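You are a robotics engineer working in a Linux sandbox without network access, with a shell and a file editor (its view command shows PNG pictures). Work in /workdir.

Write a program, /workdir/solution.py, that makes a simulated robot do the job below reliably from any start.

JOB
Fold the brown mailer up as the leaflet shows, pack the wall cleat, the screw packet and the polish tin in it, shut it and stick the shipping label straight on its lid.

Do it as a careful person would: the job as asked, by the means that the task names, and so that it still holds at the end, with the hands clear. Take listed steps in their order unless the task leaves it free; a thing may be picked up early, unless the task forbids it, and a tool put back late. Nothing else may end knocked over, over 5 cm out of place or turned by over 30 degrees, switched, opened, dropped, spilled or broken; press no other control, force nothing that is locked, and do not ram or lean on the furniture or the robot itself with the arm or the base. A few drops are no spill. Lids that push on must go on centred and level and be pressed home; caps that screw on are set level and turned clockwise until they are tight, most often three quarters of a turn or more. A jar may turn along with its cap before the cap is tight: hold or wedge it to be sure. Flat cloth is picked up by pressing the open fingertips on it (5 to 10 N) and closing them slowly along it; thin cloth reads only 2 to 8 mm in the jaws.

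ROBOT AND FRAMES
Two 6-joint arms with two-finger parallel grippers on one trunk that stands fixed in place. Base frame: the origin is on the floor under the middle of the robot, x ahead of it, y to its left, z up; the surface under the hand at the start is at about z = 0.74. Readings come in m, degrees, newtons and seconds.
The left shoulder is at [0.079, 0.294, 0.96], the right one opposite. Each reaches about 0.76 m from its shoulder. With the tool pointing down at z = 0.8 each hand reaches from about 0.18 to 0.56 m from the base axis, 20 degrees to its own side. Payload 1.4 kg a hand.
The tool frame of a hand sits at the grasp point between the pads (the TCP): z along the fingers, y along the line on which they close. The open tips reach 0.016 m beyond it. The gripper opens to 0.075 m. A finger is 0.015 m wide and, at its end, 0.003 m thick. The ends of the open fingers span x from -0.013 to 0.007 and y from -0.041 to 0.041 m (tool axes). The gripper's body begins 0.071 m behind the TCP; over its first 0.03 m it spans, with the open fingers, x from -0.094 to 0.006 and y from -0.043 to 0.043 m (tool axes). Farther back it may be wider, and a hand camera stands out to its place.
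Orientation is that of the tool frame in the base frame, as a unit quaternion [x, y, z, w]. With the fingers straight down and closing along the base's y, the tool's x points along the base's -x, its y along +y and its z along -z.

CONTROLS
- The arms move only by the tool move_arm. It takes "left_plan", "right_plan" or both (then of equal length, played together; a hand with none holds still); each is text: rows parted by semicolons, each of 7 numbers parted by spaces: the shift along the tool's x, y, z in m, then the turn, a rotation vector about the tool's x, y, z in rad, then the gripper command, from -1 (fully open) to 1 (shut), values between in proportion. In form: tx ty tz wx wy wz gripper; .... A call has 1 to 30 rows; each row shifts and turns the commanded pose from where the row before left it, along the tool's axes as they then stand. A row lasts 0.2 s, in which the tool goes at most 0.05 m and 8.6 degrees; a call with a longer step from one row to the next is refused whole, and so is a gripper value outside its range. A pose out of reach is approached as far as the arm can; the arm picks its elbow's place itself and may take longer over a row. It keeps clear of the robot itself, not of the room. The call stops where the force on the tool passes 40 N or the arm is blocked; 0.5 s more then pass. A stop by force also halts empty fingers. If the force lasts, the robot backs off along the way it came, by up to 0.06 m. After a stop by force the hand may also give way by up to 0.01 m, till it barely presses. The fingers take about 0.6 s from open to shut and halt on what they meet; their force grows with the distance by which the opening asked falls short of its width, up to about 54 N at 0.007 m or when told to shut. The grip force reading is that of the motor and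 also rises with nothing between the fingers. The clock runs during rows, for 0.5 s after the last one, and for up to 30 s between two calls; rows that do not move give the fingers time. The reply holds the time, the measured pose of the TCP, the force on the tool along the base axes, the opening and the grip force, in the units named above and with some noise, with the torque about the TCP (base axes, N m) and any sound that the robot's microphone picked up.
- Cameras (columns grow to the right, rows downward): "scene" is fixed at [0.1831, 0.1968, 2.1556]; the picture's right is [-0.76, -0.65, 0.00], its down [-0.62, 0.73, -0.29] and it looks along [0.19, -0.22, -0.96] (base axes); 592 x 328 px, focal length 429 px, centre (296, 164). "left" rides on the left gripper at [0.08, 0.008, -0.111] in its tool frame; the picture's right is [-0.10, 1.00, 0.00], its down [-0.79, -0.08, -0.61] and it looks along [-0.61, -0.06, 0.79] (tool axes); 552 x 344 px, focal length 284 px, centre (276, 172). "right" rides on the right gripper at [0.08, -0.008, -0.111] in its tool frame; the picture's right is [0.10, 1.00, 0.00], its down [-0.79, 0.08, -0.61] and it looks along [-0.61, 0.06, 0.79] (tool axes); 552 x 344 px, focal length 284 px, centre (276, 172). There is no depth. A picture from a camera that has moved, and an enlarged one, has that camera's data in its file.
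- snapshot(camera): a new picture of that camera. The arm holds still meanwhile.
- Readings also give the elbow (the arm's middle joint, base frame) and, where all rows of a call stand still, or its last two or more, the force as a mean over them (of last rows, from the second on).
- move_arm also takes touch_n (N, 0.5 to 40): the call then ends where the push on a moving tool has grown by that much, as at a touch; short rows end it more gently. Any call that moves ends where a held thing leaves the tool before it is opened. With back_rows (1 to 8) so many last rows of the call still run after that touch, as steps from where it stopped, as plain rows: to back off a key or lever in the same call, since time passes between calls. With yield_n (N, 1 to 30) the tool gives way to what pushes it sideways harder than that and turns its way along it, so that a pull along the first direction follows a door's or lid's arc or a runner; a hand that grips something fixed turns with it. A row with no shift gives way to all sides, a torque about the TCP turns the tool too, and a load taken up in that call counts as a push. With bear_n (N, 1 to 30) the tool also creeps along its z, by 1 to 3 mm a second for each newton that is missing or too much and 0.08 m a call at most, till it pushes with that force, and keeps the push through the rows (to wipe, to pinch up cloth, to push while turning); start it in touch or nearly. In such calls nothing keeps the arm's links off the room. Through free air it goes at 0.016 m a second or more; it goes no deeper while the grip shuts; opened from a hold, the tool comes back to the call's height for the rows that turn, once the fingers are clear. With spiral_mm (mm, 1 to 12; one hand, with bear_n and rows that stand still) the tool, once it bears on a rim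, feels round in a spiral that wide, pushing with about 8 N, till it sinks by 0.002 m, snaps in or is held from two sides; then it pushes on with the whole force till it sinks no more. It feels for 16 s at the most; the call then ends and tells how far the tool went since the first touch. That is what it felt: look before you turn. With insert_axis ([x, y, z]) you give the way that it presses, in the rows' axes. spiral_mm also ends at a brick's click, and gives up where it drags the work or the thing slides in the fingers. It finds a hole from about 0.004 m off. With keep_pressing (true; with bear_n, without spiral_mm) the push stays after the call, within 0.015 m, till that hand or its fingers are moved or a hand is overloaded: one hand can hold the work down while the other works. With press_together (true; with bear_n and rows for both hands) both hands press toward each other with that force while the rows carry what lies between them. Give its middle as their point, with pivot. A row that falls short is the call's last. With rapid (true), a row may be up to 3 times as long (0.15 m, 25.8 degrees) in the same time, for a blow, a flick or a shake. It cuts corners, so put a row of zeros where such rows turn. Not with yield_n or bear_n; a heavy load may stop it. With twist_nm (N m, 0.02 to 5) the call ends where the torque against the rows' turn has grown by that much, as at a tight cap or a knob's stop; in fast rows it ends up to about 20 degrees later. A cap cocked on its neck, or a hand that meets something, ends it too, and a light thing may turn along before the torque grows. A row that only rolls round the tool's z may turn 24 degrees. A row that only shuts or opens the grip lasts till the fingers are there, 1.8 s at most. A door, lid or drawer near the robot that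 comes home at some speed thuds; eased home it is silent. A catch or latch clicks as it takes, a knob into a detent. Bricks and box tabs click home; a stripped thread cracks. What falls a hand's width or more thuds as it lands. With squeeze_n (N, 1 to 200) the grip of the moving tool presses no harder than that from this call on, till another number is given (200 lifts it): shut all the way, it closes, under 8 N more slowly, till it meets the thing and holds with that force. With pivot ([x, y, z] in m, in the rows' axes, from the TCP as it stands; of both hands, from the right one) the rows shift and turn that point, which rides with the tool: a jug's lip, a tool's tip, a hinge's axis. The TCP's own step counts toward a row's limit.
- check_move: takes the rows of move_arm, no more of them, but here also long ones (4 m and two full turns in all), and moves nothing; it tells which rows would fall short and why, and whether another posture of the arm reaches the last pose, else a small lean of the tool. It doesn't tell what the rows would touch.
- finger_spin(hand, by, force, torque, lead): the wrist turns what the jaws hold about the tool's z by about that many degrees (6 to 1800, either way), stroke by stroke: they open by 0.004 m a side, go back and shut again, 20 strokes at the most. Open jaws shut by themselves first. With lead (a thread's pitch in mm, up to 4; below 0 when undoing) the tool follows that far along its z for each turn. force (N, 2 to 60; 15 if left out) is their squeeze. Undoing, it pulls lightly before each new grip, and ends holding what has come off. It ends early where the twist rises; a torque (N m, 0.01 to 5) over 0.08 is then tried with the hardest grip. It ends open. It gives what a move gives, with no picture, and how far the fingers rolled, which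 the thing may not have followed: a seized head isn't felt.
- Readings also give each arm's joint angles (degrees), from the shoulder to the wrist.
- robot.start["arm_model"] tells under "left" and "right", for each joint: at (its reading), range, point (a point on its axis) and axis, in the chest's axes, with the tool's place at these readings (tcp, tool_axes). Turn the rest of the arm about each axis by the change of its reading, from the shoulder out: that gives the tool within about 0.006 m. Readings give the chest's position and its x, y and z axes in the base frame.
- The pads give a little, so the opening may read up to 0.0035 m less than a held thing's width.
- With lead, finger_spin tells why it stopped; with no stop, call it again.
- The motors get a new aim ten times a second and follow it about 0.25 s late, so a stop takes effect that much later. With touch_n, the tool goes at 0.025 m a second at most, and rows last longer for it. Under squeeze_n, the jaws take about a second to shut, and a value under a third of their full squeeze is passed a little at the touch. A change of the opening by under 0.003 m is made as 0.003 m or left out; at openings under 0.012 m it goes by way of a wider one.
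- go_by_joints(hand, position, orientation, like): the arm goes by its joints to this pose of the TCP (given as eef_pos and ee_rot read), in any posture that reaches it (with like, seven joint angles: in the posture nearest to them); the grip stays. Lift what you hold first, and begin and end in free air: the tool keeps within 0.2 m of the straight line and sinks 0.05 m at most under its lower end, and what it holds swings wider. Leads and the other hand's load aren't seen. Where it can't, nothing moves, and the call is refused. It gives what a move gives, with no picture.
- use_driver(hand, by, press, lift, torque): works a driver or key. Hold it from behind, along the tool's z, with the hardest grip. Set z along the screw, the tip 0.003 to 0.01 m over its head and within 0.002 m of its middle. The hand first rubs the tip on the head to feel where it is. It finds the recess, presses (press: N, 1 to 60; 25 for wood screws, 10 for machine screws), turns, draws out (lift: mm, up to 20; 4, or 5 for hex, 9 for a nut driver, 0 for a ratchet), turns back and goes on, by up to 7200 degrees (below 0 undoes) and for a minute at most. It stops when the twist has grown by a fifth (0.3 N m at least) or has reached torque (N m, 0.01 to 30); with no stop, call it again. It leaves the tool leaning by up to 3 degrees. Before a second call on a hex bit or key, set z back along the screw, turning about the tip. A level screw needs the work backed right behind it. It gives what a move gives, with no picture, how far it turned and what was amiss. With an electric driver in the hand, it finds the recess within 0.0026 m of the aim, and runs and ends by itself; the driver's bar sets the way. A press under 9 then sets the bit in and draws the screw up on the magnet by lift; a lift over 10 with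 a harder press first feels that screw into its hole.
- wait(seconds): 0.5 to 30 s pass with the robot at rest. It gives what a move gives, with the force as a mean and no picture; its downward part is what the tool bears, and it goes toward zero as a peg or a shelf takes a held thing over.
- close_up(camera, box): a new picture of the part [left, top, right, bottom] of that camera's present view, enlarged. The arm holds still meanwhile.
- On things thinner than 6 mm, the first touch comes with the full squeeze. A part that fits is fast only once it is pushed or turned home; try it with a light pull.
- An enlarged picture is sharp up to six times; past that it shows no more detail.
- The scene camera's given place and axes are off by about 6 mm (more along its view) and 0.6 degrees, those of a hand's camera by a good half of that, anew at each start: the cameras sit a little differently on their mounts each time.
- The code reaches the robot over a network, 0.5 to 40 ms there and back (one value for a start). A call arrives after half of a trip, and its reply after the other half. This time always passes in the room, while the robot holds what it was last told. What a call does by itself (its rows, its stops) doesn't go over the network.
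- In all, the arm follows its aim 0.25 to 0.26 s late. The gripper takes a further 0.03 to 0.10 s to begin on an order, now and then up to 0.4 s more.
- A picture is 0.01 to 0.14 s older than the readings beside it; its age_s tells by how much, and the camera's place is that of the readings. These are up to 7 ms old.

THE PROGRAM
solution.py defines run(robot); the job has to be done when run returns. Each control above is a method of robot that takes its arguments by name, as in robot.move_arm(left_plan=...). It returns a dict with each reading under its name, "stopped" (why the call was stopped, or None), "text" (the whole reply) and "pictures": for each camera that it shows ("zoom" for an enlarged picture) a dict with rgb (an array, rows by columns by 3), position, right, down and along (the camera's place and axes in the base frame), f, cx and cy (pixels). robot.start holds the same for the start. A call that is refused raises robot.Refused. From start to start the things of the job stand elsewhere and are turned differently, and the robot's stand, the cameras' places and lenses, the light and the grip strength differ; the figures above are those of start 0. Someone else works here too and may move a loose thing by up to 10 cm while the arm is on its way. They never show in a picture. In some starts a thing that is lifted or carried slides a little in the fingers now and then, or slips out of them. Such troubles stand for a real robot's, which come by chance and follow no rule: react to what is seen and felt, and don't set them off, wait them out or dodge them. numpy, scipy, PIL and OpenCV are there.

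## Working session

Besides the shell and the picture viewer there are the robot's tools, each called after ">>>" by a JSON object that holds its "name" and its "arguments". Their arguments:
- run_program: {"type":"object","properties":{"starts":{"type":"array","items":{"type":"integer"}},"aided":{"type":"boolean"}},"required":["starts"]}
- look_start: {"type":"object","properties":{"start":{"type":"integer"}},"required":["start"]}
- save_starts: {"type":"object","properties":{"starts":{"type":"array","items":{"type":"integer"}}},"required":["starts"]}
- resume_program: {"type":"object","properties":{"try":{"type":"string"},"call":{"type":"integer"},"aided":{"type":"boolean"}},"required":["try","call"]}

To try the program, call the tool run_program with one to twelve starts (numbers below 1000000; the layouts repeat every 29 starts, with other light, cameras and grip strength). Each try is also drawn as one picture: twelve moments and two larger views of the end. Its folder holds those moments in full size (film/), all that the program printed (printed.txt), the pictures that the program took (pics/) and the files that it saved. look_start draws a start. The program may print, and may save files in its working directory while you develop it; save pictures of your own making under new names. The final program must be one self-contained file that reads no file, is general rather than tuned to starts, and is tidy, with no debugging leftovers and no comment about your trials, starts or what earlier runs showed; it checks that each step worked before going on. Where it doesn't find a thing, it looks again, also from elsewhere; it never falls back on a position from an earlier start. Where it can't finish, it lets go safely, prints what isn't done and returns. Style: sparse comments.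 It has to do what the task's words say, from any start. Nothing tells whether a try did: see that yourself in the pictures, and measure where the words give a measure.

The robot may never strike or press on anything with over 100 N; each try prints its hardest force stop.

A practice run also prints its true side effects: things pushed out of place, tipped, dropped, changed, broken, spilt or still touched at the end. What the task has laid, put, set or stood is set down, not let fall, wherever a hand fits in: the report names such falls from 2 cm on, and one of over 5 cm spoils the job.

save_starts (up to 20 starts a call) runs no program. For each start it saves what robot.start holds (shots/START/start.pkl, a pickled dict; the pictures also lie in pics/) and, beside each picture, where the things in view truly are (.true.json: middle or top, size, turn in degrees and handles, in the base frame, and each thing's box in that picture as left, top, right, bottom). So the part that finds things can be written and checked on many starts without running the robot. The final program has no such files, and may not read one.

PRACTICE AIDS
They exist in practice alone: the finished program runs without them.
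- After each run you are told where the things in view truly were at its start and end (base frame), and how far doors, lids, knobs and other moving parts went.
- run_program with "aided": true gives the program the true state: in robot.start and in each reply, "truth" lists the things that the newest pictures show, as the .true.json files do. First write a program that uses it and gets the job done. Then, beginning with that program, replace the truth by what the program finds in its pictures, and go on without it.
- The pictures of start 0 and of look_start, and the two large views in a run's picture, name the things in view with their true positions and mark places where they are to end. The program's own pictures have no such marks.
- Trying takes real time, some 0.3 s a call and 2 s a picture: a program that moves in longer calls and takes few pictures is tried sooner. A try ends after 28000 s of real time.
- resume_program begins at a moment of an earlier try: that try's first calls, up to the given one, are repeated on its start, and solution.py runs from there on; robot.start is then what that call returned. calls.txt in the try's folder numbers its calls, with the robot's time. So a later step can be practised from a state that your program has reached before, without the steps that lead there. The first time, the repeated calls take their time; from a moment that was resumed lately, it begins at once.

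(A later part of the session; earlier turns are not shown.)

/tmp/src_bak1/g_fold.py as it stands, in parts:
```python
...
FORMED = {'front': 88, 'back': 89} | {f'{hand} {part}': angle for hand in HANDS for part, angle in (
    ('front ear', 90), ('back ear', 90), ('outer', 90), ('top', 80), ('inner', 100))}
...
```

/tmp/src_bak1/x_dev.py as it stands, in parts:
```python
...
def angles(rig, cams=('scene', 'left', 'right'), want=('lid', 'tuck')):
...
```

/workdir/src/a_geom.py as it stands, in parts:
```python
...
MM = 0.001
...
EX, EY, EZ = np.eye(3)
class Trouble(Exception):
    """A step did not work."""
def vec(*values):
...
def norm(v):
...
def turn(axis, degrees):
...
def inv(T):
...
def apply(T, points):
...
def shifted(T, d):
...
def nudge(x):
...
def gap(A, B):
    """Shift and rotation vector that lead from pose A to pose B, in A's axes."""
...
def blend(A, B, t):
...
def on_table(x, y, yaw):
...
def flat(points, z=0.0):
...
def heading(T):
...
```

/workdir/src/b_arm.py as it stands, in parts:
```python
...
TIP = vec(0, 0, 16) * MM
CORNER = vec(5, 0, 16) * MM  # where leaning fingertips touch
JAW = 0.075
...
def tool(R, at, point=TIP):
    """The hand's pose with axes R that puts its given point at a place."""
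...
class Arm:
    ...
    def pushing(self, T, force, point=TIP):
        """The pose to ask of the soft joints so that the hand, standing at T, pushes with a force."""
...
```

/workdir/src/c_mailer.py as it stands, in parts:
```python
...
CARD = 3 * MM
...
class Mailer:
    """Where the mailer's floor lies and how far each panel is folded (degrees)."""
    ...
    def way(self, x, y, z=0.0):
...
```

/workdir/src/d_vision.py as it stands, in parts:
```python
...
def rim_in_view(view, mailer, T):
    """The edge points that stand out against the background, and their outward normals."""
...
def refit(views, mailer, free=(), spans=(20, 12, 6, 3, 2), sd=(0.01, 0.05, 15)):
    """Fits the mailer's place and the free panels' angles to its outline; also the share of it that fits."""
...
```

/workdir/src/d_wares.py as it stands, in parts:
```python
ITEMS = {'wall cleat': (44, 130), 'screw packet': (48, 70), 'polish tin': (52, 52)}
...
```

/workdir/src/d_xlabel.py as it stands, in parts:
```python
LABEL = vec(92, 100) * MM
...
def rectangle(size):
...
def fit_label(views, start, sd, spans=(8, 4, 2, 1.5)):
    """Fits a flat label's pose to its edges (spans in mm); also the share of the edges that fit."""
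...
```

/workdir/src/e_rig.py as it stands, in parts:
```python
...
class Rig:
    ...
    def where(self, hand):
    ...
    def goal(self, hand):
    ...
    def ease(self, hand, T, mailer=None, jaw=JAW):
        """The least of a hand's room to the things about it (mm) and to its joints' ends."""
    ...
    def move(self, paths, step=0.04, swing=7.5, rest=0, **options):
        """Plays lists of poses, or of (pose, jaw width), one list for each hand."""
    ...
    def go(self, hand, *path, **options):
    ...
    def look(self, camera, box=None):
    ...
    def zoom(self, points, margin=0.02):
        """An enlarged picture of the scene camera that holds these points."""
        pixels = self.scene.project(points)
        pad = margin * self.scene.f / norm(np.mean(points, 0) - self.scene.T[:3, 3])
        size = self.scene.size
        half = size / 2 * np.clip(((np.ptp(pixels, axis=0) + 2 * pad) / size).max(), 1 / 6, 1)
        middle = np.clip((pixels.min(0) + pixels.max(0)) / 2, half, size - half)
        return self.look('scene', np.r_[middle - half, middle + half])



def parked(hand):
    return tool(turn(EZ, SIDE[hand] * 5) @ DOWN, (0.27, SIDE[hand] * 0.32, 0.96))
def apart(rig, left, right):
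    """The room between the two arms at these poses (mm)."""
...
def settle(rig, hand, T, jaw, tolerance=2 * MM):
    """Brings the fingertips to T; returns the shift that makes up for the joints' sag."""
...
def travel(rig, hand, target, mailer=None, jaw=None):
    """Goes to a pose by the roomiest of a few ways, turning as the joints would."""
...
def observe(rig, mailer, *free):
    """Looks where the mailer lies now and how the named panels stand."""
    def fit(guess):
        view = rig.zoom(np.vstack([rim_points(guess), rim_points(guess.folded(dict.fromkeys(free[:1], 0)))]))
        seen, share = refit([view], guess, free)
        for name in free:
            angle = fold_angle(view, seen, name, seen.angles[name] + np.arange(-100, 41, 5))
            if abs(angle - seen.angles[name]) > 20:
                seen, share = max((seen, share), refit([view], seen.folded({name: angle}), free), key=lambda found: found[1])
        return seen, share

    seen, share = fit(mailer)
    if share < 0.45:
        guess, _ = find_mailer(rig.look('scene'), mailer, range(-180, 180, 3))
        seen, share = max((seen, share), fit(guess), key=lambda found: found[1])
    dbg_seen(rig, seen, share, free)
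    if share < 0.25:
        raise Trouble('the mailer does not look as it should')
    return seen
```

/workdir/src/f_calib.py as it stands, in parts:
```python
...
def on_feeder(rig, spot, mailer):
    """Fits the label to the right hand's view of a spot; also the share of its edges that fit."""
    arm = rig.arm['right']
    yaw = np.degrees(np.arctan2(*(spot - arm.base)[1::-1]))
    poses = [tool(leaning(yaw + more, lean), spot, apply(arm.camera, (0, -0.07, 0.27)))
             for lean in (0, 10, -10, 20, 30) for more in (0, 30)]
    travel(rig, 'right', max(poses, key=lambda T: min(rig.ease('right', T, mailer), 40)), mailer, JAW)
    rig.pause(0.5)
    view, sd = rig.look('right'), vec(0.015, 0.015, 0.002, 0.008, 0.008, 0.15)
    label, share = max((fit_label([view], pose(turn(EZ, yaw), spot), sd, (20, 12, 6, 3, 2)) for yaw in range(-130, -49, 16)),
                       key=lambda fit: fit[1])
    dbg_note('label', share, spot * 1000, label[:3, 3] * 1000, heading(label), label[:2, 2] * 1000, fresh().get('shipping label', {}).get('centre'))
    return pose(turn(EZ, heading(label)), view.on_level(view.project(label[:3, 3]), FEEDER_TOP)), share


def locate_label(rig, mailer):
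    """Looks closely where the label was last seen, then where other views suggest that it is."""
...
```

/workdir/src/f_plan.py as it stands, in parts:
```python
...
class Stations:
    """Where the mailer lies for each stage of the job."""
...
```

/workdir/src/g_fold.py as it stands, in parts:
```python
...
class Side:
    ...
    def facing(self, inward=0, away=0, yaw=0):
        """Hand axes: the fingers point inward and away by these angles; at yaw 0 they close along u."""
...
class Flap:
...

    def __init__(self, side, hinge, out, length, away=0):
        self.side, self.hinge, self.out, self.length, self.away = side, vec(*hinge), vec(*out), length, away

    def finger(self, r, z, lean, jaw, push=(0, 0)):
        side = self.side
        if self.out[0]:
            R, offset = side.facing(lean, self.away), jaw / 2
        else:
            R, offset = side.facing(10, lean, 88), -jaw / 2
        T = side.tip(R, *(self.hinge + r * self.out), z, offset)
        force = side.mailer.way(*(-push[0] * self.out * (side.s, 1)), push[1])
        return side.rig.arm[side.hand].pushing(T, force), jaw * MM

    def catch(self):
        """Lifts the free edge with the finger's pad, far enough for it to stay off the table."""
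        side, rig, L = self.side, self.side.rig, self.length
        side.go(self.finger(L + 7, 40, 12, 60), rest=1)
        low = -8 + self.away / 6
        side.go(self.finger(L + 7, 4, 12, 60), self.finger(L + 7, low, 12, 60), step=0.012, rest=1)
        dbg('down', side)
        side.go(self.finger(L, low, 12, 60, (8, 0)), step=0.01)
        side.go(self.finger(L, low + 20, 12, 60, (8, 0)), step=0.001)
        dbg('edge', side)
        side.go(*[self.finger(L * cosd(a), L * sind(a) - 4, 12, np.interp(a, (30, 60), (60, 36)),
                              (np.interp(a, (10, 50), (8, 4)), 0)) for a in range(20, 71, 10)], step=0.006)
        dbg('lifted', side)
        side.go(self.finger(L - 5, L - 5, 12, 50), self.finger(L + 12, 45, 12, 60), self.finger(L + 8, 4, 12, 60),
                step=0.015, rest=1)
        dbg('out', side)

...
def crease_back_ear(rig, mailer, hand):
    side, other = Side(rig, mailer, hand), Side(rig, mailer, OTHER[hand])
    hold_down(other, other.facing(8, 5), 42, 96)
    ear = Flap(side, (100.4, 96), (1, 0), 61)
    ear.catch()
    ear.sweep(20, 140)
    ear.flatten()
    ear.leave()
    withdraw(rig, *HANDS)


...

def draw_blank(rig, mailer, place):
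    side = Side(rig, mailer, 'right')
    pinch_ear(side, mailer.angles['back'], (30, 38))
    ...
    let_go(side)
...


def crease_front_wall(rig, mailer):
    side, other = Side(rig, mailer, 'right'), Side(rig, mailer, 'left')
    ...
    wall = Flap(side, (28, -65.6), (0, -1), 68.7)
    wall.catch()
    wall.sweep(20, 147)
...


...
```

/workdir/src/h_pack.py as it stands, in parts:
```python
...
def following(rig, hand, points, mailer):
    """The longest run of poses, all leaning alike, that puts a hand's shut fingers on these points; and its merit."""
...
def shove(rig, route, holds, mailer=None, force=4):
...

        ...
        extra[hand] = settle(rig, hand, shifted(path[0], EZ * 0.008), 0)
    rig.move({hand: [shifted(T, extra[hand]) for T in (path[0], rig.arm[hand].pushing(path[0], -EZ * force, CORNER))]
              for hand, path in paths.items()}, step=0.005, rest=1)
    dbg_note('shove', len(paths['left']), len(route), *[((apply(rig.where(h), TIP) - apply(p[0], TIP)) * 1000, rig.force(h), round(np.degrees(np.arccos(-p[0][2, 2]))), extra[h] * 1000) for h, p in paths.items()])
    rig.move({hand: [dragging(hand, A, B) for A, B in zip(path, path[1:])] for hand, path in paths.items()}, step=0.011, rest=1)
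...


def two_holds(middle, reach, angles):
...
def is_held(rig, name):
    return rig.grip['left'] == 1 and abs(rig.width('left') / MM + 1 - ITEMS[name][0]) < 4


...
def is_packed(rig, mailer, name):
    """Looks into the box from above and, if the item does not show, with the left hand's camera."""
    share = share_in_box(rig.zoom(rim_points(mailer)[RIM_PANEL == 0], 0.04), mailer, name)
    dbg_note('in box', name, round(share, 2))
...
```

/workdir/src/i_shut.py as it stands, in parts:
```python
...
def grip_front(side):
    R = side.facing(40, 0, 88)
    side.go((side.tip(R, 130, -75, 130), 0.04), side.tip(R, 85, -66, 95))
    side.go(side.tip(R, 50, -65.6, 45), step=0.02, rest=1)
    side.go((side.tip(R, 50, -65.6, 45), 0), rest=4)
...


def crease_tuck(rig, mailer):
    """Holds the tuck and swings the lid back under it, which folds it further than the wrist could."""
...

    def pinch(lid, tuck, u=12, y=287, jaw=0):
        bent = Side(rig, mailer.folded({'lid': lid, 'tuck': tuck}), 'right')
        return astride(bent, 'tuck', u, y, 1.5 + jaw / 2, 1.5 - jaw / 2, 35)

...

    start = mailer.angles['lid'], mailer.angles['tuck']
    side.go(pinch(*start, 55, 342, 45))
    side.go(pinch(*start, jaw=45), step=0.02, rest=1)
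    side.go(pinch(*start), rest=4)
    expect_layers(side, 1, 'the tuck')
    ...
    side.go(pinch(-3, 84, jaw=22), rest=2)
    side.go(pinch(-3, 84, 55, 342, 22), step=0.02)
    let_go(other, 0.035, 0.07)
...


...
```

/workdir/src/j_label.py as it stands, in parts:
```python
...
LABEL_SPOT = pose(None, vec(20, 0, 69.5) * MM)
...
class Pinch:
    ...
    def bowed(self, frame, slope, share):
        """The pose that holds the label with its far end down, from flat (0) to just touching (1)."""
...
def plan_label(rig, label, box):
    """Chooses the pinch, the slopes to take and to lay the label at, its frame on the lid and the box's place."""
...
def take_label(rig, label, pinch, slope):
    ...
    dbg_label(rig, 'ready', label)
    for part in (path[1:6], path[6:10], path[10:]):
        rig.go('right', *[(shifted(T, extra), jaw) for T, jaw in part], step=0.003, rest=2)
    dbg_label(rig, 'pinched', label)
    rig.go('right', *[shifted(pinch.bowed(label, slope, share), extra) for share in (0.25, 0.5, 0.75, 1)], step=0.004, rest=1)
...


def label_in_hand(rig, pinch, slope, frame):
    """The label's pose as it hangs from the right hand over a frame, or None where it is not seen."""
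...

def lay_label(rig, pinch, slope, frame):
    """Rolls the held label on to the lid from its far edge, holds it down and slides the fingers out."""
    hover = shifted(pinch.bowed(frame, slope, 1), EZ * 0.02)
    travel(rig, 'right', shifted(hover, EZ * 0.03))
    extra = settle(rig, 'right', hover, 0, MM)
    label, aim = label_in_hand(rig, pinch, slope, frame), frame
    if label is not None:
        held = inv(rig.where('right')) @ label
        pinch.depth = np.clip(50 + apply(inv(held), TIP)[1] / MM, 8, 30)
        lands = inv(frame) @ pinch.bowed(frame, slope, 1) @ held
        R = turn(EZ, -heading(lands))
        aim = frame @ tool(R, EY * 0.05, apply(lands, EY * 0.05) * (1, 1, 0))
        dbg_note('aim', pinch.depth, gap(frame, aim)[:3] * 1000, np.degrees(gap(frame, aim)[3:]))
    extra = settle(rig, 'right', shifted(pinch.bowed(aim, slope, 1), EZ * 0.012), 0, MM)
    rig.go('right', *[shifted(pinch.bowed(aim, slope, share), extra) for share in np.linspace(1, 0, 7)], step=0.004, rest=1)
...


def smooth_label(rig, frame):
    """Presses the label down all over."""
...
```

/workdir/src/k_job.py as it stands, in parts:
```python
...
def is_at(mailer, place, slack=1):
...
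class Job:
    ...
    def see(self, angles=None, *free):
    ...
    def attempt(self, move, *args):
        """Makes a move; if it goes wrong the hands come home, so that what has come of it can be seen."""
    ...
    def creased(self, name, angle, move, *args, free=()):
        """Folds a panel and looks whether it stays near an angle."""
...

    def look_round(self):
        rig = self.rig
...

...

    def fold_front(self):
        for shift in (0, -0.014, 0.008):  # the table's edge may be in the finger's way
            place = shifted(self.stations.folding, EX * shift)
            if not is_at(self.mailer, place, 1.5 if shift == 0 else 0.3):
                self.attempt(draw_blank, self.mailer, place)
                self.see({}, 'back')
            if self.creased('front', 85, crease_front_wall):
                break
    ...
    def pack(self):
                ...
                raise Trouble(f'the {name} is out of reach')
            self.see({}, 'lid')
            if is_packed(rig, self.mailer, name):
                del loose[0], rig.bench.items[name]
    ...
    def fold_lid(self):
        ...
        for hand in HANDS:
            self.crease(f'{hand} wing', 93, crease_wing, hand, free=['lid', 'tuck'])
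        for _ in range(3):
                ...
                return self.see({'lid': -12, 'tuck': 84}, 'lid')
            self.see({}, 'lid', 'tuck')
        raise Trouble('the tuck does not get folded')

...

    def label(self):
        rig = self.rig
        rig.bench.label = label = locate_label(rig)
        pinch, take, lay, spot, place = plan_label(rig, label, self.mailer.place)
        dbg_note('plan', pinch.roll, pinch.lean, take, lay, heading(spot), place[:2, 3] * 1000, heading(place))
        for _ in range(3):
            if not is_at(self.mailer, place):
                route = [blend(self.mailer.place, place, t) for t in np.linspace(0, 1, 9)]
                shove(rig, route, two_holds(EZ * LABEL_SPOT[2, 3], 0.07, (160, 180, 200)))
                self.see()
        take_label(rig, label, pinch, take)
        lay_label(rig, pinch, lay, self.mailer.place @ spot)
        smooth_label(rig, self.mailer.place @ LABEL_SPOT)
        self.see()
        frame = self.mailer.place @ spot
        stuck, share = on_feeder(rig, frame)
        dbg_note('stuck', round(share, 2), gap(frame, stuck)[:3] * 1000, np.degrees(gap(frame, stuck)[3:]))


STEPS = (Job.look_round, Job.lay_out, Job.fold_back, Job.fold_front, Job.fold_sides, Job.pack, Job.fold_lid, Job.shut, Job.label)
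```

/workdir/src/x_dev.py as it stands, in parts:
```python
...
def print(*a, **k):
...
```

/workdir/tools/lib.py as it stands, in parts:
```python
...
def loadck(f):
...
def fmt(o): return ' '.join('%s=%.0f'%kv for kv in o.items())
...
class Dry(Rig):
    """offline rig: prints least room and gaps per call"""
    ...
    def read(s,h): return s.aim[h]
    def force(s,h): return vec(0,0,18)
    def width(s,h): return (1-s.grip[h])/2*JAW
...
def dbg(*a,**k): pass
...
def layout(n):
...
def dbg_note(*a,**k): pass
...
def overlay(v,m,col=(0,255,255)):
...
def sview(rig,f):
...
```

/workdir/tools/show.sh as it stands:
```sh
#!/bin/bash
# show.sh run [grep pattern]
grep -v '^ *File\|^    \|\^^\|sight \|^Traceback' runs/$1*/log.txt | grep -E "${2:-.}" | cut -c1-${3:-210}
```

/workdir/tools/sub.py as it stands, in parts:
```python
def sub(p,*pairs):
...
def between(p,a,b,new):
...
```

```bash
cd /workdir && tools/show.sh 080_start0 'shove|  end' | sed -n '1,6p;21,24p'; echo; tools/show.sh 080_start1 'shove|  end' | sed -n '1,8p'; echo;  tools/show.sh 080_start1 | tail -22; echo; tools/show.sh 080_start2 | tail -12;  echo; tools/show.sh 080_start3 | tail -8
```

```text
[86] shove 6 6 [-0.6  1.2 -0.8] [ 2.5 -2.8  9.2] 15 [ 0.4  0.5 -3.3] [-2.1 -1.9 -2.6] [0.6 0.2 1.1] 15 [ 1.3  0.6 -1.1]
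[87]   end [ 4.3 -1.8 -1.8] [ 4.3 -6.   9.5] [-15.8   5.7  -4.3] [ 1.2  1.4 -0.8] [352.   0.] -90.0
[100] shove 5 5 [-1.6  1.3 -1.2] [-1.9  2.   7.9] 15 [ 0.  -0.2 -4. ] [-2.3 -3.2 -2.1] [0.5 0.4 1.7] 15 [0. 0. 0.]
[101]   end [ 4.7 -4.1 -1.8] [ 4.6 -5.   8.2] [-17.9   4.5  -3.9] [ 2.7  2.4 -2.1] [352.  -0.] -90.0
[115] shove 5 5 [-1.1  0.5 -0.9] [ 1.4 -0.4  5. ] 15 [-0.2 -0.7 -2.7] [-2.4 -2.  -2.4] [-0.7 -0.8  1.6] 15 [-0.7  1.3 -0.7]
[116]   end [18.1 -4.3  0.4] [-5.3  2.3  1.6] [-13.2   9.1  -2.3] [-2.5 -2.8  2. ] [352.  -0.] -90.0
[233] shove 4 4 [-2.2  1.2 -1. ] [ 1.6 -1.   7.8] 15 [ 1.6  1.2 -3.5] [-3.4 -2.9 -2.9] [-2.4 -2.   1.1] 15 [0. 0. 0.]
[234]   end [-4.1 -3.7 -1.7] [ 1.1  3.2 15.2] [-19.7   4.3  -4.9] [ 2.2  1.3 -2.3] [352.  -0.] -90.0
[248] shove 4 4 [-2.  -0.2 -0.9] [ 2.3 -1.2  8.9] 15 [ 2.3  0.6 -3.2] [-3.1 -2.4 -2.9] [0.  0.  1.5] 15 [ 0.8  1.5 -0.6]
[249]   end [-4.1 -4.9 -1.8] [-2.8  4.7 13.7] [-19.7   3.1  -5.6] [ 2.7  2.2 -1.5] [352.  -0.] -90.0

[52] shove 3 3 [-1.7 -0.9 -1.1] [-1.8  0.3  7.3] 15 [-0.5  0.6 -2.7]
[53]   end [ 1.7 -3.2 -1.1] [3.3 4.5 8.6] [507.9 346.5] 30.0
[66] shove 12 12 [-1.   0.4 -0.6] [-3.4  1.9 10.7] 15 [ 0.1  0.3 -2.9] [-0.5 -1.4  0.4] [-3.  -3.4 10. ] 15 [ 0.   2.  -0.9]
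[67]   end [ 7.3 -2.1 -0.9] [ 4.2 -3.1 10.6] [ 4.1 -0.5 -0.1] [ 6.  -2.  10.2] [352.  -0.] -90.0
[82] shove 6 6 [-1.4  0.4 -0.3] [ 1.9 -0.5  9.8] 15 [ 0.4  0.7 -1.8] [-2.4 -2.4  0. ] [-1.8 -2.6  6. ] 15 [0. 0. 0.]
[83]   end [ 5.5  1.6 -0.5] [ 0.8 -4.4  7.6] [0.9 6.8 0.8] [-2.5 -4.5  4.2] [352.  -0.] -90.0
[97] shove 4 4 [-1.9  0.7 -0.5] [0.2 0.4 8.7] 15 [ 0.3  0.1 -2.1] [-1.  -1.6 -0.2] [2.1 0.  9.8] 15 [ 0.6  1.8 -0.6]
[98]   end [ 4.5  0.3 -0.4] [ 2.1 -3.9  7. ] [-0.1  2.8  0.4] [-1.7 -5.2  7.6] [352.   0.] -90.0

[164]   swept r [ 34.7 -10.8  33.8] [-2.1 -2.9  2.3] w34.0 
[165]   set r [ 34.3 -10.3  33.9] [-1.9 -1.9  1.8] w34.0 
[166]   free r [ 27.2 -52.4  96.4] [ 1.2 -0.2 -2.5] w34.0 
[168] seen [378.2  -0.5] -88.2 0.80 front=2 | (380 5 -87 0) Lbe=89
[176] seen [377.5   2.2] -90.1 0.79 back=46 | (379 8 -89 0) Rbe=89
[179]   held l [37.  38.8  2.1] [ 0.2  0.1 21.4] w0.0 
[181]   down r [  33.4 -116.7   -0.3] [-4.5 -1.6 13. ] w59.9 
[183]   edge r [ 25.7 -87.3  20.3] [ 1.  -0.4 -2.1] w60.0 
[184]   lifted r [ 24.8 -56.4  66.1] [-1.7 -2.2  0. ] w35.9 
[185]   out r [  31.2 -112.8    8.9] [-0.6 -0.4  2.1] w60.0 
[186]   swept r [34.5 -9.7 33.5] [-2.  -4.2  2.5] w34.6 
[187]   set r [33.1 -9.1 33.3] [-1.8 -2.2  1.9] w34.6 
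[188]   free r [ 27.3 -52.6  94.8] [ 0.7 -0.1 -2.3] w34.6 
[190] seen [378.8   2. ] -89.7 0.79 front=2 | (380 8 -88 0) Lbe=89
[198] seen [388.5   4.2] -90.1 0.78 back=46 | (390 10 -89 0) Rbe=90
[201]   held l [36.9 38.3  2.1] [ 1.5  0.2 20.9] w0.0 
  [203] STOPPED stopped in row 5 (right hand): the force on the tool passed its limit at 40 N (the readings are from after the stop); the commanded pose is now the measured one
Looking again, as stopped in row 5 (right hand): the force on the tool passed its limit at 40 N (the readings are from after the stop); the commanded pose is now the measured one
[205] tight travel left 17.5
[211] seen [390.3   4.5] -90.1 0.77 front=2 | (391 10 -89 0) Rbe=90
<run_path>.Trouble: the front wall does not stay folded
(391 10 -89 0) Rbe=90

[351]   150 r [ 64.6  54.7 139.5] [-3.7 -3.   0.2] w22.0 
[352]   shut r [ 63.1  62.8 139.6] [-5.9 -1.2  0.1] w6.2 
[354]   free r [161.6  52.4 180.3] [-5.3  1.6  0.7] w56.1 
[359] seen [369.4  -2.5] -88.2 0.49 Rwing=90 lid=4 tuck=-12 | (371 -3 -88 0) Lbe=90 Lfe=90 Linner=100 Lwing=92 Louter=90 Ltop=79 Rinner=99 Rwing=93 Router=90 Rtop=81
Looking again, as a pose was out of reach
[374] seen [369.6  -2.5] -87.5 0.45 lid=8 tuck=-23 | (371 -3 -87 0) back=90 front=91 Lwing=92 Rbe=90 Rinner=99 Rwing=93 Router=90 Rtop=81
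Looking again, as a pose was out of reach
[389] seen [368.4  -2. ] -86.9 0.46 lid=9 tuck=-28 | (370 -3 -87 0) back=90 front=91 Lwing=92 Rbe=90 Rinner=99 Rwing=93 Router=90 Rtop=81
Looking again, as a pose was out of reach
[404] seen [367.5  -2.3] -86.3 0.49 lid=10 tuck=-29 | (369 -3 -86 0) back=90 front=91 Lwing=92 Rbe=90 Rinner=99 Rwing=93 Router=90 Rtop=81
<run_path>.Trouble: the tuck does not get folded
(369 -3 -86 0) back=90 front=91 Lwing=92 Ltop=79 Rbe=90 Rinner=99 Rwing=93 Router=90 Rtop=81

[480] label 0.64 [ 427.3 -461.4] -102.4
[483] label 1.00 [ 427.2 -461.3] -102.4
[484] plan 90 0 45 45 0.00 [377.6  -4.1] -88.2
[487] ready [  0.8 -37.2  -7.5] [-2.4  1.   2.6] 31.0 None
  [490] STOPPED stopped in row 5 (right hand): the force on the tool passed its limit at 40 N (the readings are from after the stop); the commanded pose is now the measured one
 label
<run_path>.Trouble: stopped in row 5 (right hand): the force on the tool passed its limit at 40 N (the readings are from after the stop); the commanded pose is now the measured one
(390 -11 -89 0) back=91 front=89 Lbe=90 Lfe=90 Linner=99 Lwing=93 Louter=90 Ltop=80 lid=91 Rfe=90 Router=90 Rtop=82
```

```bash
cd /workdir && tools/show.sh 080_start3 'seen|CK' 260 | tail -16; ls runs/080_start3/pics | tail -24 | tr '\n' ' '; ls runs/080_start3/*.pkl; ls -d runs/07*
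```

```text
CK 4 292 t 509.3
[297] seen [398.5  -9.6] -87.1 0.80 back=88 | (410 -17 -88 0) back=88 front=88 Lbe=89 Rbe=89 Rfe=90
[319] seen [387.5  50.2] -88.6 0.43 back=87 front=90 | (402 38 -90 3) back=88 front=88 Lbe=90 Lfe=90 Linner=100 Louter=90 Ltop=81 Rfe=90
[342] seen [377.8 -46. ] -72.1 0.49 lid=-0 | (389 -54 -73 0) front=89 Ltop=80 Rbe=90 Rfe=90 Rinner=99 Router=90 Rtop=81
CK 5 342 t 592.2
[361] seen [378.4 -46.1] -72.1 0.51 lid=-0 | (389 -54 -73 0) front=89 Ltop=80 Rbe=90 Rfe=90 Rinner=98 Router=90 Rtop=81
[380] seen [378.1 -46.2] -72.2 0.52 lid=-0 | (389 -54 -73 0) front=89 Ltop=80 Rbe=90 Rfe=90 Rinner=98 Router=90 Rtop=81
[401] seen [378.  -45.9] -72.2 0.52 lid=-0 | (389 -54 -73 0) front=89 Ltop=80 Rbe=90 Rfe=90 Rinner=98 Router=90 Rtop=81
CK 6 402 t 687.1
[412] seen [380.4  -5. ] -88.4 0.40 lid=-0 | (392 -12 -89 0) Lfe=90 Louter=90 Ltop=80 Rfe=90 Rinner=98 Router=90 Rtop=81
[427] seen [377.8  -6.3] -88.0 0.46 Lwing=94 lid=-1 tuck=2 | (391 -14 -88 0) Lfe=90 Lwing=93 Louter=90 Ltop=80 Rfe=90 Rinner=98 Router=90 Rtop=81
[442] seen [378.2  -3.9] -89.2 0.47 Rwing=93 lid=-1 tuck=-0 | (392 -11 -89 0) Lfe=90 Linner=99 Lwing=93 Louter=90 Ltop=80 Rfe=90 Rwing=93 Router=90 Rtop=81
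[460] seen [377.8  -3.9] -88.7 0.59 lid=-14 | (390 -11 -89 0) Lfe=90 Linner=99 Lwing=93 Louter=90 Ltop=80 Rfe=90 Rwing=93 Router=90 Rtop=81
CK 7 460 t 814.9
[477] seen [377.6  -4.1] -88.2 0.28 | (390 -11 -89 0) Lfe=90 Linner=99 Lwing=93 Louter=90 Ltop=80 Rfe=90 Rinner=98 Router=90 Rtop=82
CK 8 477 t 863.7
487_zoom.json 487_zoom.png 506_zoom.json 506_zoom.png 523_zoom.json 523_zoom.png 524_scene.json 524_scene.png 525_zoom.json 525_zoom.png 527_scene.json 527_scene.png 528_zoom.json 528_zoom.png 530_scene.json 530_scene.png 531_zoom.json 531_zoom.png 539_scene.json 539_scene.png 540_left.json 540_left.png 541_right.json 541_right.png runs/080_start3/ck_1.pkl
runs/080_start3/ck_2.pkl
runs/080_start3/ck_3.pkl
runs/080_start3/ck_4.pkl
runs/080_start3/ck_5.pkl
runs/080_start3/ck_6.pkl
runs/080_start3/ck_7.pkl
runs/080_start3/ck_8.pkl
runs/080_start3/log.pkl
runs/070_start5
runs/070_start6
runs/071_start6
runs/072_start5
runs/072_start6
runs/073_start6
runs/074_start6
runs/075_start5
runs/075_start6
runs/076_start6
runs/077_start5
runs/077_start6
runs/078_start5
runs/079_start5
```

```bash
cd /workdir && cat > /tmp/t2.py <<'EOF'
exec(open('tools/lib.py').read())
rig,st=loadck('runs/080_start3/ck_8.pkl'); m=st['mailer']
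f='runs/080_start3/pics/523_zoom.png'
v=sview(rig,f); print(m.angles)
ims=[overlay(v,m)]
for d in ((0,0,0),(8,0,0),(0,8,0),(-8,-8,0),(0,0,4),(5,-5,-4)):
    g=Mailer(m.place@nudge(vec(d[0]*MM,d[1]*MM,0,0,0,np.radians(d[2]))),m.angles)
    s,sh=refit([v],g); e=gap(m.place,s.place); print(d,e[:2]*1000,np.degrees(e[5]).round(2),round(sh,2))
pts,out,up,fr=rim_in_view(v,m,v.T)
im=np.ascontiguousarray(v.rgb.clip(0,255).astype(np.uint8)[...,::-1])
cv2.imwrite('/tmp/a.png',cv2.resize(np.hstack([im,ims[0]]),None,fx=1.2,fy=1.2))
EOF
python3 /tmp/t2.py
```

```text
{'floor': 0.0, 'front': 88, 'back': 91, 'lid': 91, 'tuck': 90, 'left outer': 90, 'right outer': 90, 'left top': 80, 'right top': 80, 'left inner': 100, 'right inner': 100, 'left back ear': 90, 'right back ear': 90, 'left front ear': 90, 'right front ear': 90, 'left wing': np.float64(93.82065067959397), 'right wing': np.float64(92.99999999950779)}
(0, 0, 0) [-0.  0.] 0.0 0.28
(8, 0, 0) [0. 0.] 0.02 0.29
(0, 8, 0) [-0.  0.] -0.01 0.28
(-8, -8, 0) [0. 0.] -0.0 0.28
(0, 0, 4) [0. 0.] 0.03 0.29
(5, -5, -4) [-0.  0.] -0.05 0.29
```

View /tmp/a.png

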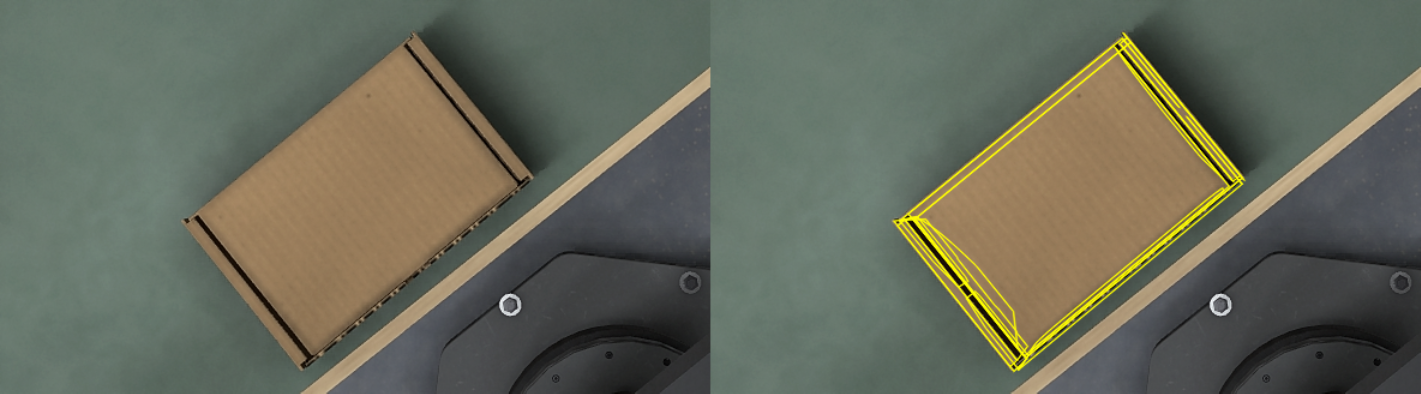

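```bash
cd /workdir && cat > /tmp/e1.py <<'EOF'
exec(open('tools/sub.py').read())
sub('e_rig.py',
 ("mailer, range(-180, 180, 3))\n        seen, share = max((seen, share), fit(guess), key=lambda found: found[1])",
  "mailer, range(-60, 61, 3))\n        seen, share = max((seen, share), fit(guess), key=lambda found: found[1])"),
 ("if share < 0.25:","if share < 0.17:"),
 ("        return self.look('scene', np.r_[middle - half, middle + half])\n\n\n\n","        return self.look('scene', np.r_[middle - half, middle + half])\n\n\n"))
sub('f_calib.py',("key=lambda T: min(rig.ease('right', T, mailer), 40)), mailer, JAW)","key=lambda T: min(rig.ease('right', T, mailer), 40)), mailer)"))
between('g_fold.py',"    def catch(self):","        side.go(self.finger(L, low + 20",'''    def beyond(self):
        """How far outside the free edge the outer finger stands (mm)."""
        side = self.side
        off = apply(side.rig.where(side.hand), TIP) - apply(self.finger(self.length, 0, 12, 60)[0], TIP)
        return off @ side.mailer.way(*(self.out * (side.s, 1))) / MM

    def catch(self, low, tries=1):
        """Lifts the free edge with the finger's pad, far enough for it to stay off the table."""
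        side, L = self.side, self.length
        side.go(self.finger(L + 7, 40, 12, 60), rest=1)
        side.go(self.finger(L + 7, 4, 12, 60), step=0.012)
        for left in range(tries)[::-1]:
            side.go(self.finger(L + 7, low, 12, 60), step=0.008, rest=1)
            dbg('down', side)
            side.go(self.finger(L, low, 12, 60, (8, 0)), step=0.01, rest=min(left, 2))
            dbg_note('beyond', low, self.beyond(), side.rig.force(side.hand))
            if not left or -10 < self.beyond() < 0.5:
                break
            side.go(self.finger(L + 7, low + 3 * (self.beyond() < 0), 12, 60), step=0.01)
            low += 1.3 if self.beyond() > 0 else -2.5  # the table's edge stops the finger, or it has passed over the card
''')
sub('g_fold.py',
 ("            side.go(self.finger(L + 7, low + 3 * (self.beyond() < 0), 12, 60), step=0.01)\n            low += 1.3 if self.beyond() > 0 else -2.5  # the table's edge stops the finger, or it has passed over the card\n",
  "            if self.beyond() > 0:  # the table's edge is in the way\n                low += 1.3\n            else:\n                side.go(self.finger(L - 5, 6, 12, 60), self.finger(L + 7, 6, 12, 60), step=0.01)\n                low -= 2.5\n"),
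 ("    ear.catch()","    ear.catch(-8)"),("    wall.catch()","    wall.catch(-3.5, 7)"),
 ("def __init__(self, side, hinge, out, length, away=0):\n        self.side, self.hinge, self.out, self.length, self.away = side, vec(*hinge), vec(*out), length, away",
  "def __init__(self, side, hinge, out, length):\n        self.side, self.hinge, self.out, self.length = side, vec(*hinge), vec(*out), length"),
 ("side.facing(lean, self.away), jaw / 2","side.facing(lean), jaw / 2"))
between('g_fold.py',"def draw_blank","def crease_front_wall","")
sub('i_shut.py',
 ("""    start = mailer.angles['lid'], mailer.angles['tuck']
    side.go(pinch(*start, 55, 342, 45))
    side.go(pinch(*start, jaw=45), step=0.02, rest=1)
""","""    start = max(mailer.angles['lid'], 0) + 2, mailer.angles['tuck']
    side.go(pinch(*start, 135, 305, 55))
    side.go(pinch(*start, 70, 292, 55), pinch(*start, jaw=55), step=0.025, rest=1)
"""),
 ("side.go(pinch(-3, 84, 55, 342, 22), step=0.02)","side.go(pinch(-3, 84, 55, 342, 22), step=0.02)"))
between('h_pack.py',"    rig.move({hand: [shifted(T, extra[hand]) for T in (path[0]","    dbg_note('shove'",'''    rig.move({hand: [shifted(path[0], extra[hand])] for hand, path in paths.items()}, step=0.005)
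    for _ in range(5):
        rig.move({hand: [shifted(rig.arm[hand].pushing(path[0], -EZ * force, CORNER), extra[hand])]
                  for hand, path in paths.items()}, step=0.005, rest=2)
        light = [hand for hand in paths if rig.force(hand)[2] < force + 1.5]
        if not light:
            break
        for hand in light:
            extra[hand] -= EZ * 1.5 * MM
''')
sub('h_pack.py',("abs(rig.width('left') / MM + 1 - ITEMS[name][0]) < 4","-8 < rig.width('left') / MM - ITEMS[name][0] < 3"),
 ('"""Looks into the box from above and, if the item does not show, with the left hand\'s camera."""\n    share','share'))
sub('j_label.py',
 ("""    for part in (path[1:6], path[6:10], path[10:]):
        rig.go('right', *[(shifted(T, extra), jaw) for T, jaw in part], step=0.003, rest=2)
""","""    path = [(shifted(T, extra), jaw) for T, jaw in path]
    rig.go('right', *path[1:6], step=0.003, rest=2)
    rig.go('right', *path[6:10], step=0.003, rest=2)
    try:
        rig.go('right', *path[10:], step=0.003, rest=2)
    except Trouble:
        rig.go('right', (rig.goal('right'), 0), rest=3)
"""),
 ('''def lay_label(rig, pinch, slope, frame):
    """Rolls the held label on to the lid from its far edge, holds it down and slides the fingers out."""
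    hover = shifted(pinch.bowed(frame, slope, 1), EZ * 0.02)
    travel(rig, 'right', shifted(hover, EZ * 0.03))
    extra = settle(rig, 'right', hover, 0, MM)
    label, aim = label_in_hand(rig, pinch, slope, frame), frame
    if label is not None:
        held = inv(rig.where('right')) @ label
        pinch.depth = np.clip(50 + apply(inv(held), TIP)[1] / MM, 8, 30)
        lands = inv(frame) @ pinch.bowed(frame, slope, 1) @ held
        R = turn(EZ, -heading(lands))
        aim = frame @ tool(R, EY * 0.05, apply(lands, EY * 0.05) * (1, 1, 0))
        dbg_note('aim', pinch.depth, gap(frame, aim)[:3] * 1000, np.degrees(gap(frame, aim)[3:]))
''','''def aim_label(rig, pinch, slope, frame):
    """Holds the label over a frame and sees how it hangs: the frame to steer by, or None where it does not show."""
    hover = shifted(pinch.bowed(frame, slope, 1), EZ * 0.02)
    travel(rig, 'right', shifted(hover, EZ * 0.03))
    settle(rig, 'right', hover, 0, MM)
    label = label_in_hand(rig, pinch, slope, frame)
    if label is None:
        return None
    held = inv(rig.where('right')) @ label
    pinch.depth = np.clip(50 + apply(inv(held), TIP)[1] / MM, 8, 30)
    lands = inv(frame) @ pinch.bowed(frame, slope, 1) @ held
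    aim = frame @ tool(turn(EZ, -heading(lands)), EY * 0.05, apply(lands, EY * 0.05) * (1, 1, 0))
    dbg_note('aim', pinch.depth, gap(frame, aim)[:3] * 1000, np.degrees(gap(frame, aim)[3:]))
    return aim


def lay_label(rig, pinch, slope, frame, aim):
    """Rolls the held label on to the lid from its far edge, holds it down and slides the fingers out."""
    travel(rig, 'right', shifted(pinch.bowed(aim, slope, 1), EZ * 0.025))
'''))
between('k_job.py',"    def label(self):","STEPS =",'''    def label(self):
        rig = self.rig
        for _ in range(5):
            label = locate_label(rig, self.mailer)
            pinch, take, lay, spot, place = plan_label(rig, label, self.mailer.place)
            dbg_note('plan', pinch.roll, pinch.lean, take, lay, heading(spot), place[:2, 3] * 1000, heading(place))
            if not is_at(self.mailer, place):
                self.bring(place, two_holds(EZ * LABEL_SPOT[2, 3], 0.07, (160, 180, 200)))
            elif self.attempt(take_label, label, pinch, take):
                self.see()
                frame = self.mailer.place @ spot
                aim = aim_label(rig, pinch, lay, frame)
                if aim is not None or on_feeder(rig, label[:3, 3], self.mailer)[1] < 0.7:
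                    break
                rig.go('right', (rig.goal('right'), JAW), rest=2)
        else:
            raise Trouble('the label does not come off its feeder')
        lay_label(rig, pinch, lay, frame, frame if aim is None else aim)
        smooth_label(rig, self.mailer.place @ LABEL_SPOT)
        self.see()
        frame = self.mailer.place @ spot
        stuck, share = fit_label([rig.zoom(apply(frame, flat(rectangle(LABEL))), 0.03)], frame,
                                 vec(0.012, 0.012, 0.0005, 0.002, 0.002, 0.08), (14, 8, 4, 2, 1.5))
        dbg_note('stuck', round(share, 2), gap(frame, stuck)[:3] * 1000, np.degrees(gap(frame, stuck)[3:]))
        if share < 0.5 or abs(np.degrees(gap(frame, stuck)[5])) > 5:
            raise Trouble('the label does not lie straight on the lid')


''')
between('k_job.py',"    def fold_front(self):","            if self.creased('front'",'''    def fold_front(self):
        holds = two_holds(EZ * CARD, 0.14, (180,)) + two_holds(vec(0, -0.02, CARD), 0.075, (180,))
        for shift, slack in ((0, 1.3), (0, 1), (-0.012, 0.6), (0.008, 0.6)):
            self.bring(shifted(self.stations.folding, EX * shift), holds, slack, 'back')
''')
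sub('k_job.py',
 ("    def look_round(self):",'''    def bring(self, place, holds, slack=1, *free):
        """Shoves the mailer until it lies near a place."""
        for _ in range(4):
            if is_at(self.mailer, place, slack):
                return
            count = 3 + int(norm(gap(self.mailer.place, place) * (1, 1, 0, 0, 0, 0.15)) / 0.02)
            self.attempt(shove, [blend(self.mailer.place, place, t) for t in np.linspace(0, 1, count)], holds, self.mailer)
            self.see({}, *free)

    def look_round(self):'''),
 ("crease_wing, hand, free=['lid', 'tuck'])","crease_wing, hand, free=['lid'])"),
 ("            self.see({}, 'lid', 'tuck')\n","            self.see({}, 'lid')\n"))
EOF
python3 /tmp/e1.py && python3 tools/build.py src/x1.py && cat > /tmp/t3.py <<'EOF'
exec(open('tools/lib.py').read())
expect_layers=lambda *a:None
for x in (0.365,0.378,0.394):
    m=Mailer(on_table(x,0,-90),FORMED|{'left wing':93,'right wing':93})
    D=Dry(m,skip=('tuck','lid','left wing','right wing','front')); print(x); crease_tuck(D,m); print(fmt(D.worst))
# shove holds for the front step and shut box
for n in (0,1,17):
    b,_,_=layout(n); st=Stations(b); b.items={}
    m=Mailer(shifted(st.folding,vec(0.02,0.01,0)),{'back':45,'left back ear':90,'right back ear':90})
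    D=Dry(m,quiet=True); D.bench=b
    route=[blend(m.place,st.folding,t) for t in np.linspace(0,1,4)]
    for h in two_holds(EZ * CARD, 0.14, (180,)) + two_holds(vec(0, -0.02, CARD), 0.075, (180,)):
        print(n,[(len(p),round(mm,1)) for p,mm in [following(D,hand,[apply(T,s) for T in route],m) for hand,s in h.items()]])
    m=Mailer(st.shutting,FORMED|{'left wing':93,'right wing':93,'lid':91,'tuck':90,'back':91})
    route=[blend(m.place,on_table(0.43,st.shutting[1,3]-0.05,-60),t) for t in np.linspace(0,1,6)]
    for h in two_holds(EZ * LABEL_SPOT[2, 3], 0.07, (160, 180, 200)):
        print(' shut',[(len(p),round(mm,1)) for p,mm in [following(D,hand,[apply(T,s) for T in route],m) for hand,s in h.items()]])
EOF
python3 /tmp/t3.py
```

```text
0.365
  2 l:left top=10
  3 l:left top=11
  7 l:left top=9 l:left inner=9
  8 l:left top=9
  9 l:left top=12 l:left inner=14
  10 l:left top=10 arms=12 l:left inner=11
  11 arms=15
  13 l:left top=11
  14 l:left top=19
l:room=13 l:table=67 l:body=59 l:left outer=97 arms=12 l:left top=9 r:room=10 r:table=93 r:body=59 r:right outer=112 r:right top=84 r:right inner=186 r:back=23 l:left inner=9
0.378
  2 l:left top=13 l:left inner=10
  3 l:left top=11
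  7 l:left top=9 l:left inner=10
  8 l:left inner=10 l:left top=10
  9 l:left top=12 l:left inner=13
  10 l:left top=10 arms=12 l:left inner=10
  11 arms=15
  13 l:left top=11
  14 l:left top=19
l:room=13 l:table=67 l:body=69 l:left outer=61 arms=12 l:left top=9 l:left inner=10 r:room=12 r:table=93 r:body=63 r:right outer=112 r:right top=84 r:right inner=186 r:back=23
0.394
  2 l:left top=13 l:left inner=10
  3 l:left top=11
  7 l:left top=9 l:left inner=9
  8 l:left inner=10 l:left top=10
  9 l:left top=12
  10 l:left top=10 arms=12 l:left inner=10
  11 arms=15
  13 l:left inner=11
  14 l:left top=19
l:room=13 l:table=67 l:body=71 l:left outer=97 arms=12 l:left top=9 l:left inner=9 r:room=13 r:table=93 r:body=66 r:right outer=112 r:right top=84 r:right inner=186 r:back=23
0 [(4, np.float64(1.5)), (4, np.float64(1.7))]
0 [(4, 2.1), (4, 2.1)]
 shut [(0, 2.5), (3, np.float64(0.1))]
 shut [(6, np.float64(0.1)), (1, np.float64(0.1))]
 shut [(6, np.float64(0.1)), (0, 2.5)]
1 [(4, np.float64(1.5)), (4, np.float64(1.7))]
1 [(4, 2.1), (4, 2.1)]
 shut [(0, 2.5), (3, np.float64(0.1))]
 shut [(6, np.float64(0.1)), (1, np.float64(0.1))]
 shut [(6, np.float64(0.1)), (0, 2.5)]
17 [(4, np.float64(1.5)), (4, np.float64(1.7))]
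17 [(4, 2.1), (4, 2.1)]
 shut [(0, 2.5), (3, np.float64(0.1))]
 shut [(6, np.float64(0.1)), (1, np.float64(0.1))]
 shut [(6, np.float64(0.1)), (0, 2.5)]
```

```bash
cd /workdir && cat > /tmp/t3.py <<'EOF'
exec(open('tools/lib.py').read())
import inspect
expect_layers=lambda *a:None
src=open('src/i_shut.py').read()
for u,lean,gu,gl in ((12,35,50,40),(22,35,50,40),(30,35,50,40),(12,42,50,40),(12,35,50,48),(12,35,58,48),(22,35,54,46)):
    s=src.replace('u=12, y=287','u=%d, y=287'%u).replace('1.5 - jaw / 2, 35)','1.5 - jaw / 2, %d)'%lean).replace('R, 50, -65.6','R, %d, -65.6'%gu).replace('facing(40, 0, 88)','facing(%d, 0, 88)'%gl)
    exec(s)
    m=Mailer(on_table(0.378,0,-90),FORMED|{'left wing':93,'right wing':93})
    D=Dry(m,skip=('tuck','lid','left wing','right wing','front'),quiet=True); crease_tuck(D,m); print(u,lean,gu,gl,fmt({k:v for k,v in D.worst.items() if v<30}))
b,_,_=layout(0); st=Stations(b); b.items={}; D.bench=b
m=Mailer(st.shutting,FORMED|{'left wing':93,'right wing':93,'lid':91,'tuck':90,'back':91})
for goal in (on_table(0.43,-0.05,-60),on_table(0.38,-0.05,-110),on_table(0.43,0,-50)):
  route=[blend(m.place,goal,t) for t in np.linspace(0,1,6)]
  for h in two_holds(EZ * LABEL_SPOT[2, 3], 0.07, (160, 180, 200)):
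    f=[following(D,hand,[apply(T,s) for T in route],None) for hand,s in h.items()]
    print(' shut',[(len(p),round(float(mm),1)) for p,mm in f],[round(apart(D,a,c)) for a,c in zip(f[0][0],f[1][0])])
EOF
python3 /tmp/t3.py
```

```text
12 35 50 40 l:room=13 arms=12 l:left top=9 l:left inner=10 r:room=12 r:back=23
22 35 50 40 l:room=13 arms=21 l:left top=9 l:left inner=10 r:room=12 r:back=23
30 35 50 40 l:room=13 arms=27 l:left top=9 l:left inner=10 r:room=12 r:back=23
12 42 50 40 l:room=13 arms=24 l:left top=9 l:left inner=10 r:room=10 r:back=23
12 35 50 48 l:room=13 arms=24 l:left top=3 r:room=12 r:back=23 l:left inner=3
12 35 58 48 l:room=13 l:left top=-1 r:room=12 r:back=23 l:left inner=1
22 35 54 46 l:room=13 l:left top=1 r:room=12 r:back=23 l:left inner=3
 shut [(6, 2.5), (6, 2.5)] [-2, -8, -10, -10, -6, 0]
 shut [(6, 2.5), (6, 2.5)] [-15, -12, -5, 2, 4, 6]
 shut [(6, 2.5), (6, 2.5)] [-2, 0, 4, 1, -2, -3]
 shut [(6, 2.5), (6, 2.5)] [-2, -1, -1, 0, 2, 4]
 shut [(6, 2.5), (6, 2.5)] [-15, -15, -14, -12, -10, -7]
 shut [(6, 2.5), (6, 2.5)] [-2, -5, -8, -10, -12, -13]
 shut [(6, 2.5), (6, 2.5)] [-2, -9, -11, -9, -4, 3]
 shut [(6, 2.5), (6, 2.5)] [-15, -11, -4, 2, 4, 3]
 shut [(6, 2.5), (6, 2.5)] [-2, 1, 4, 0, -2, -2]
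```

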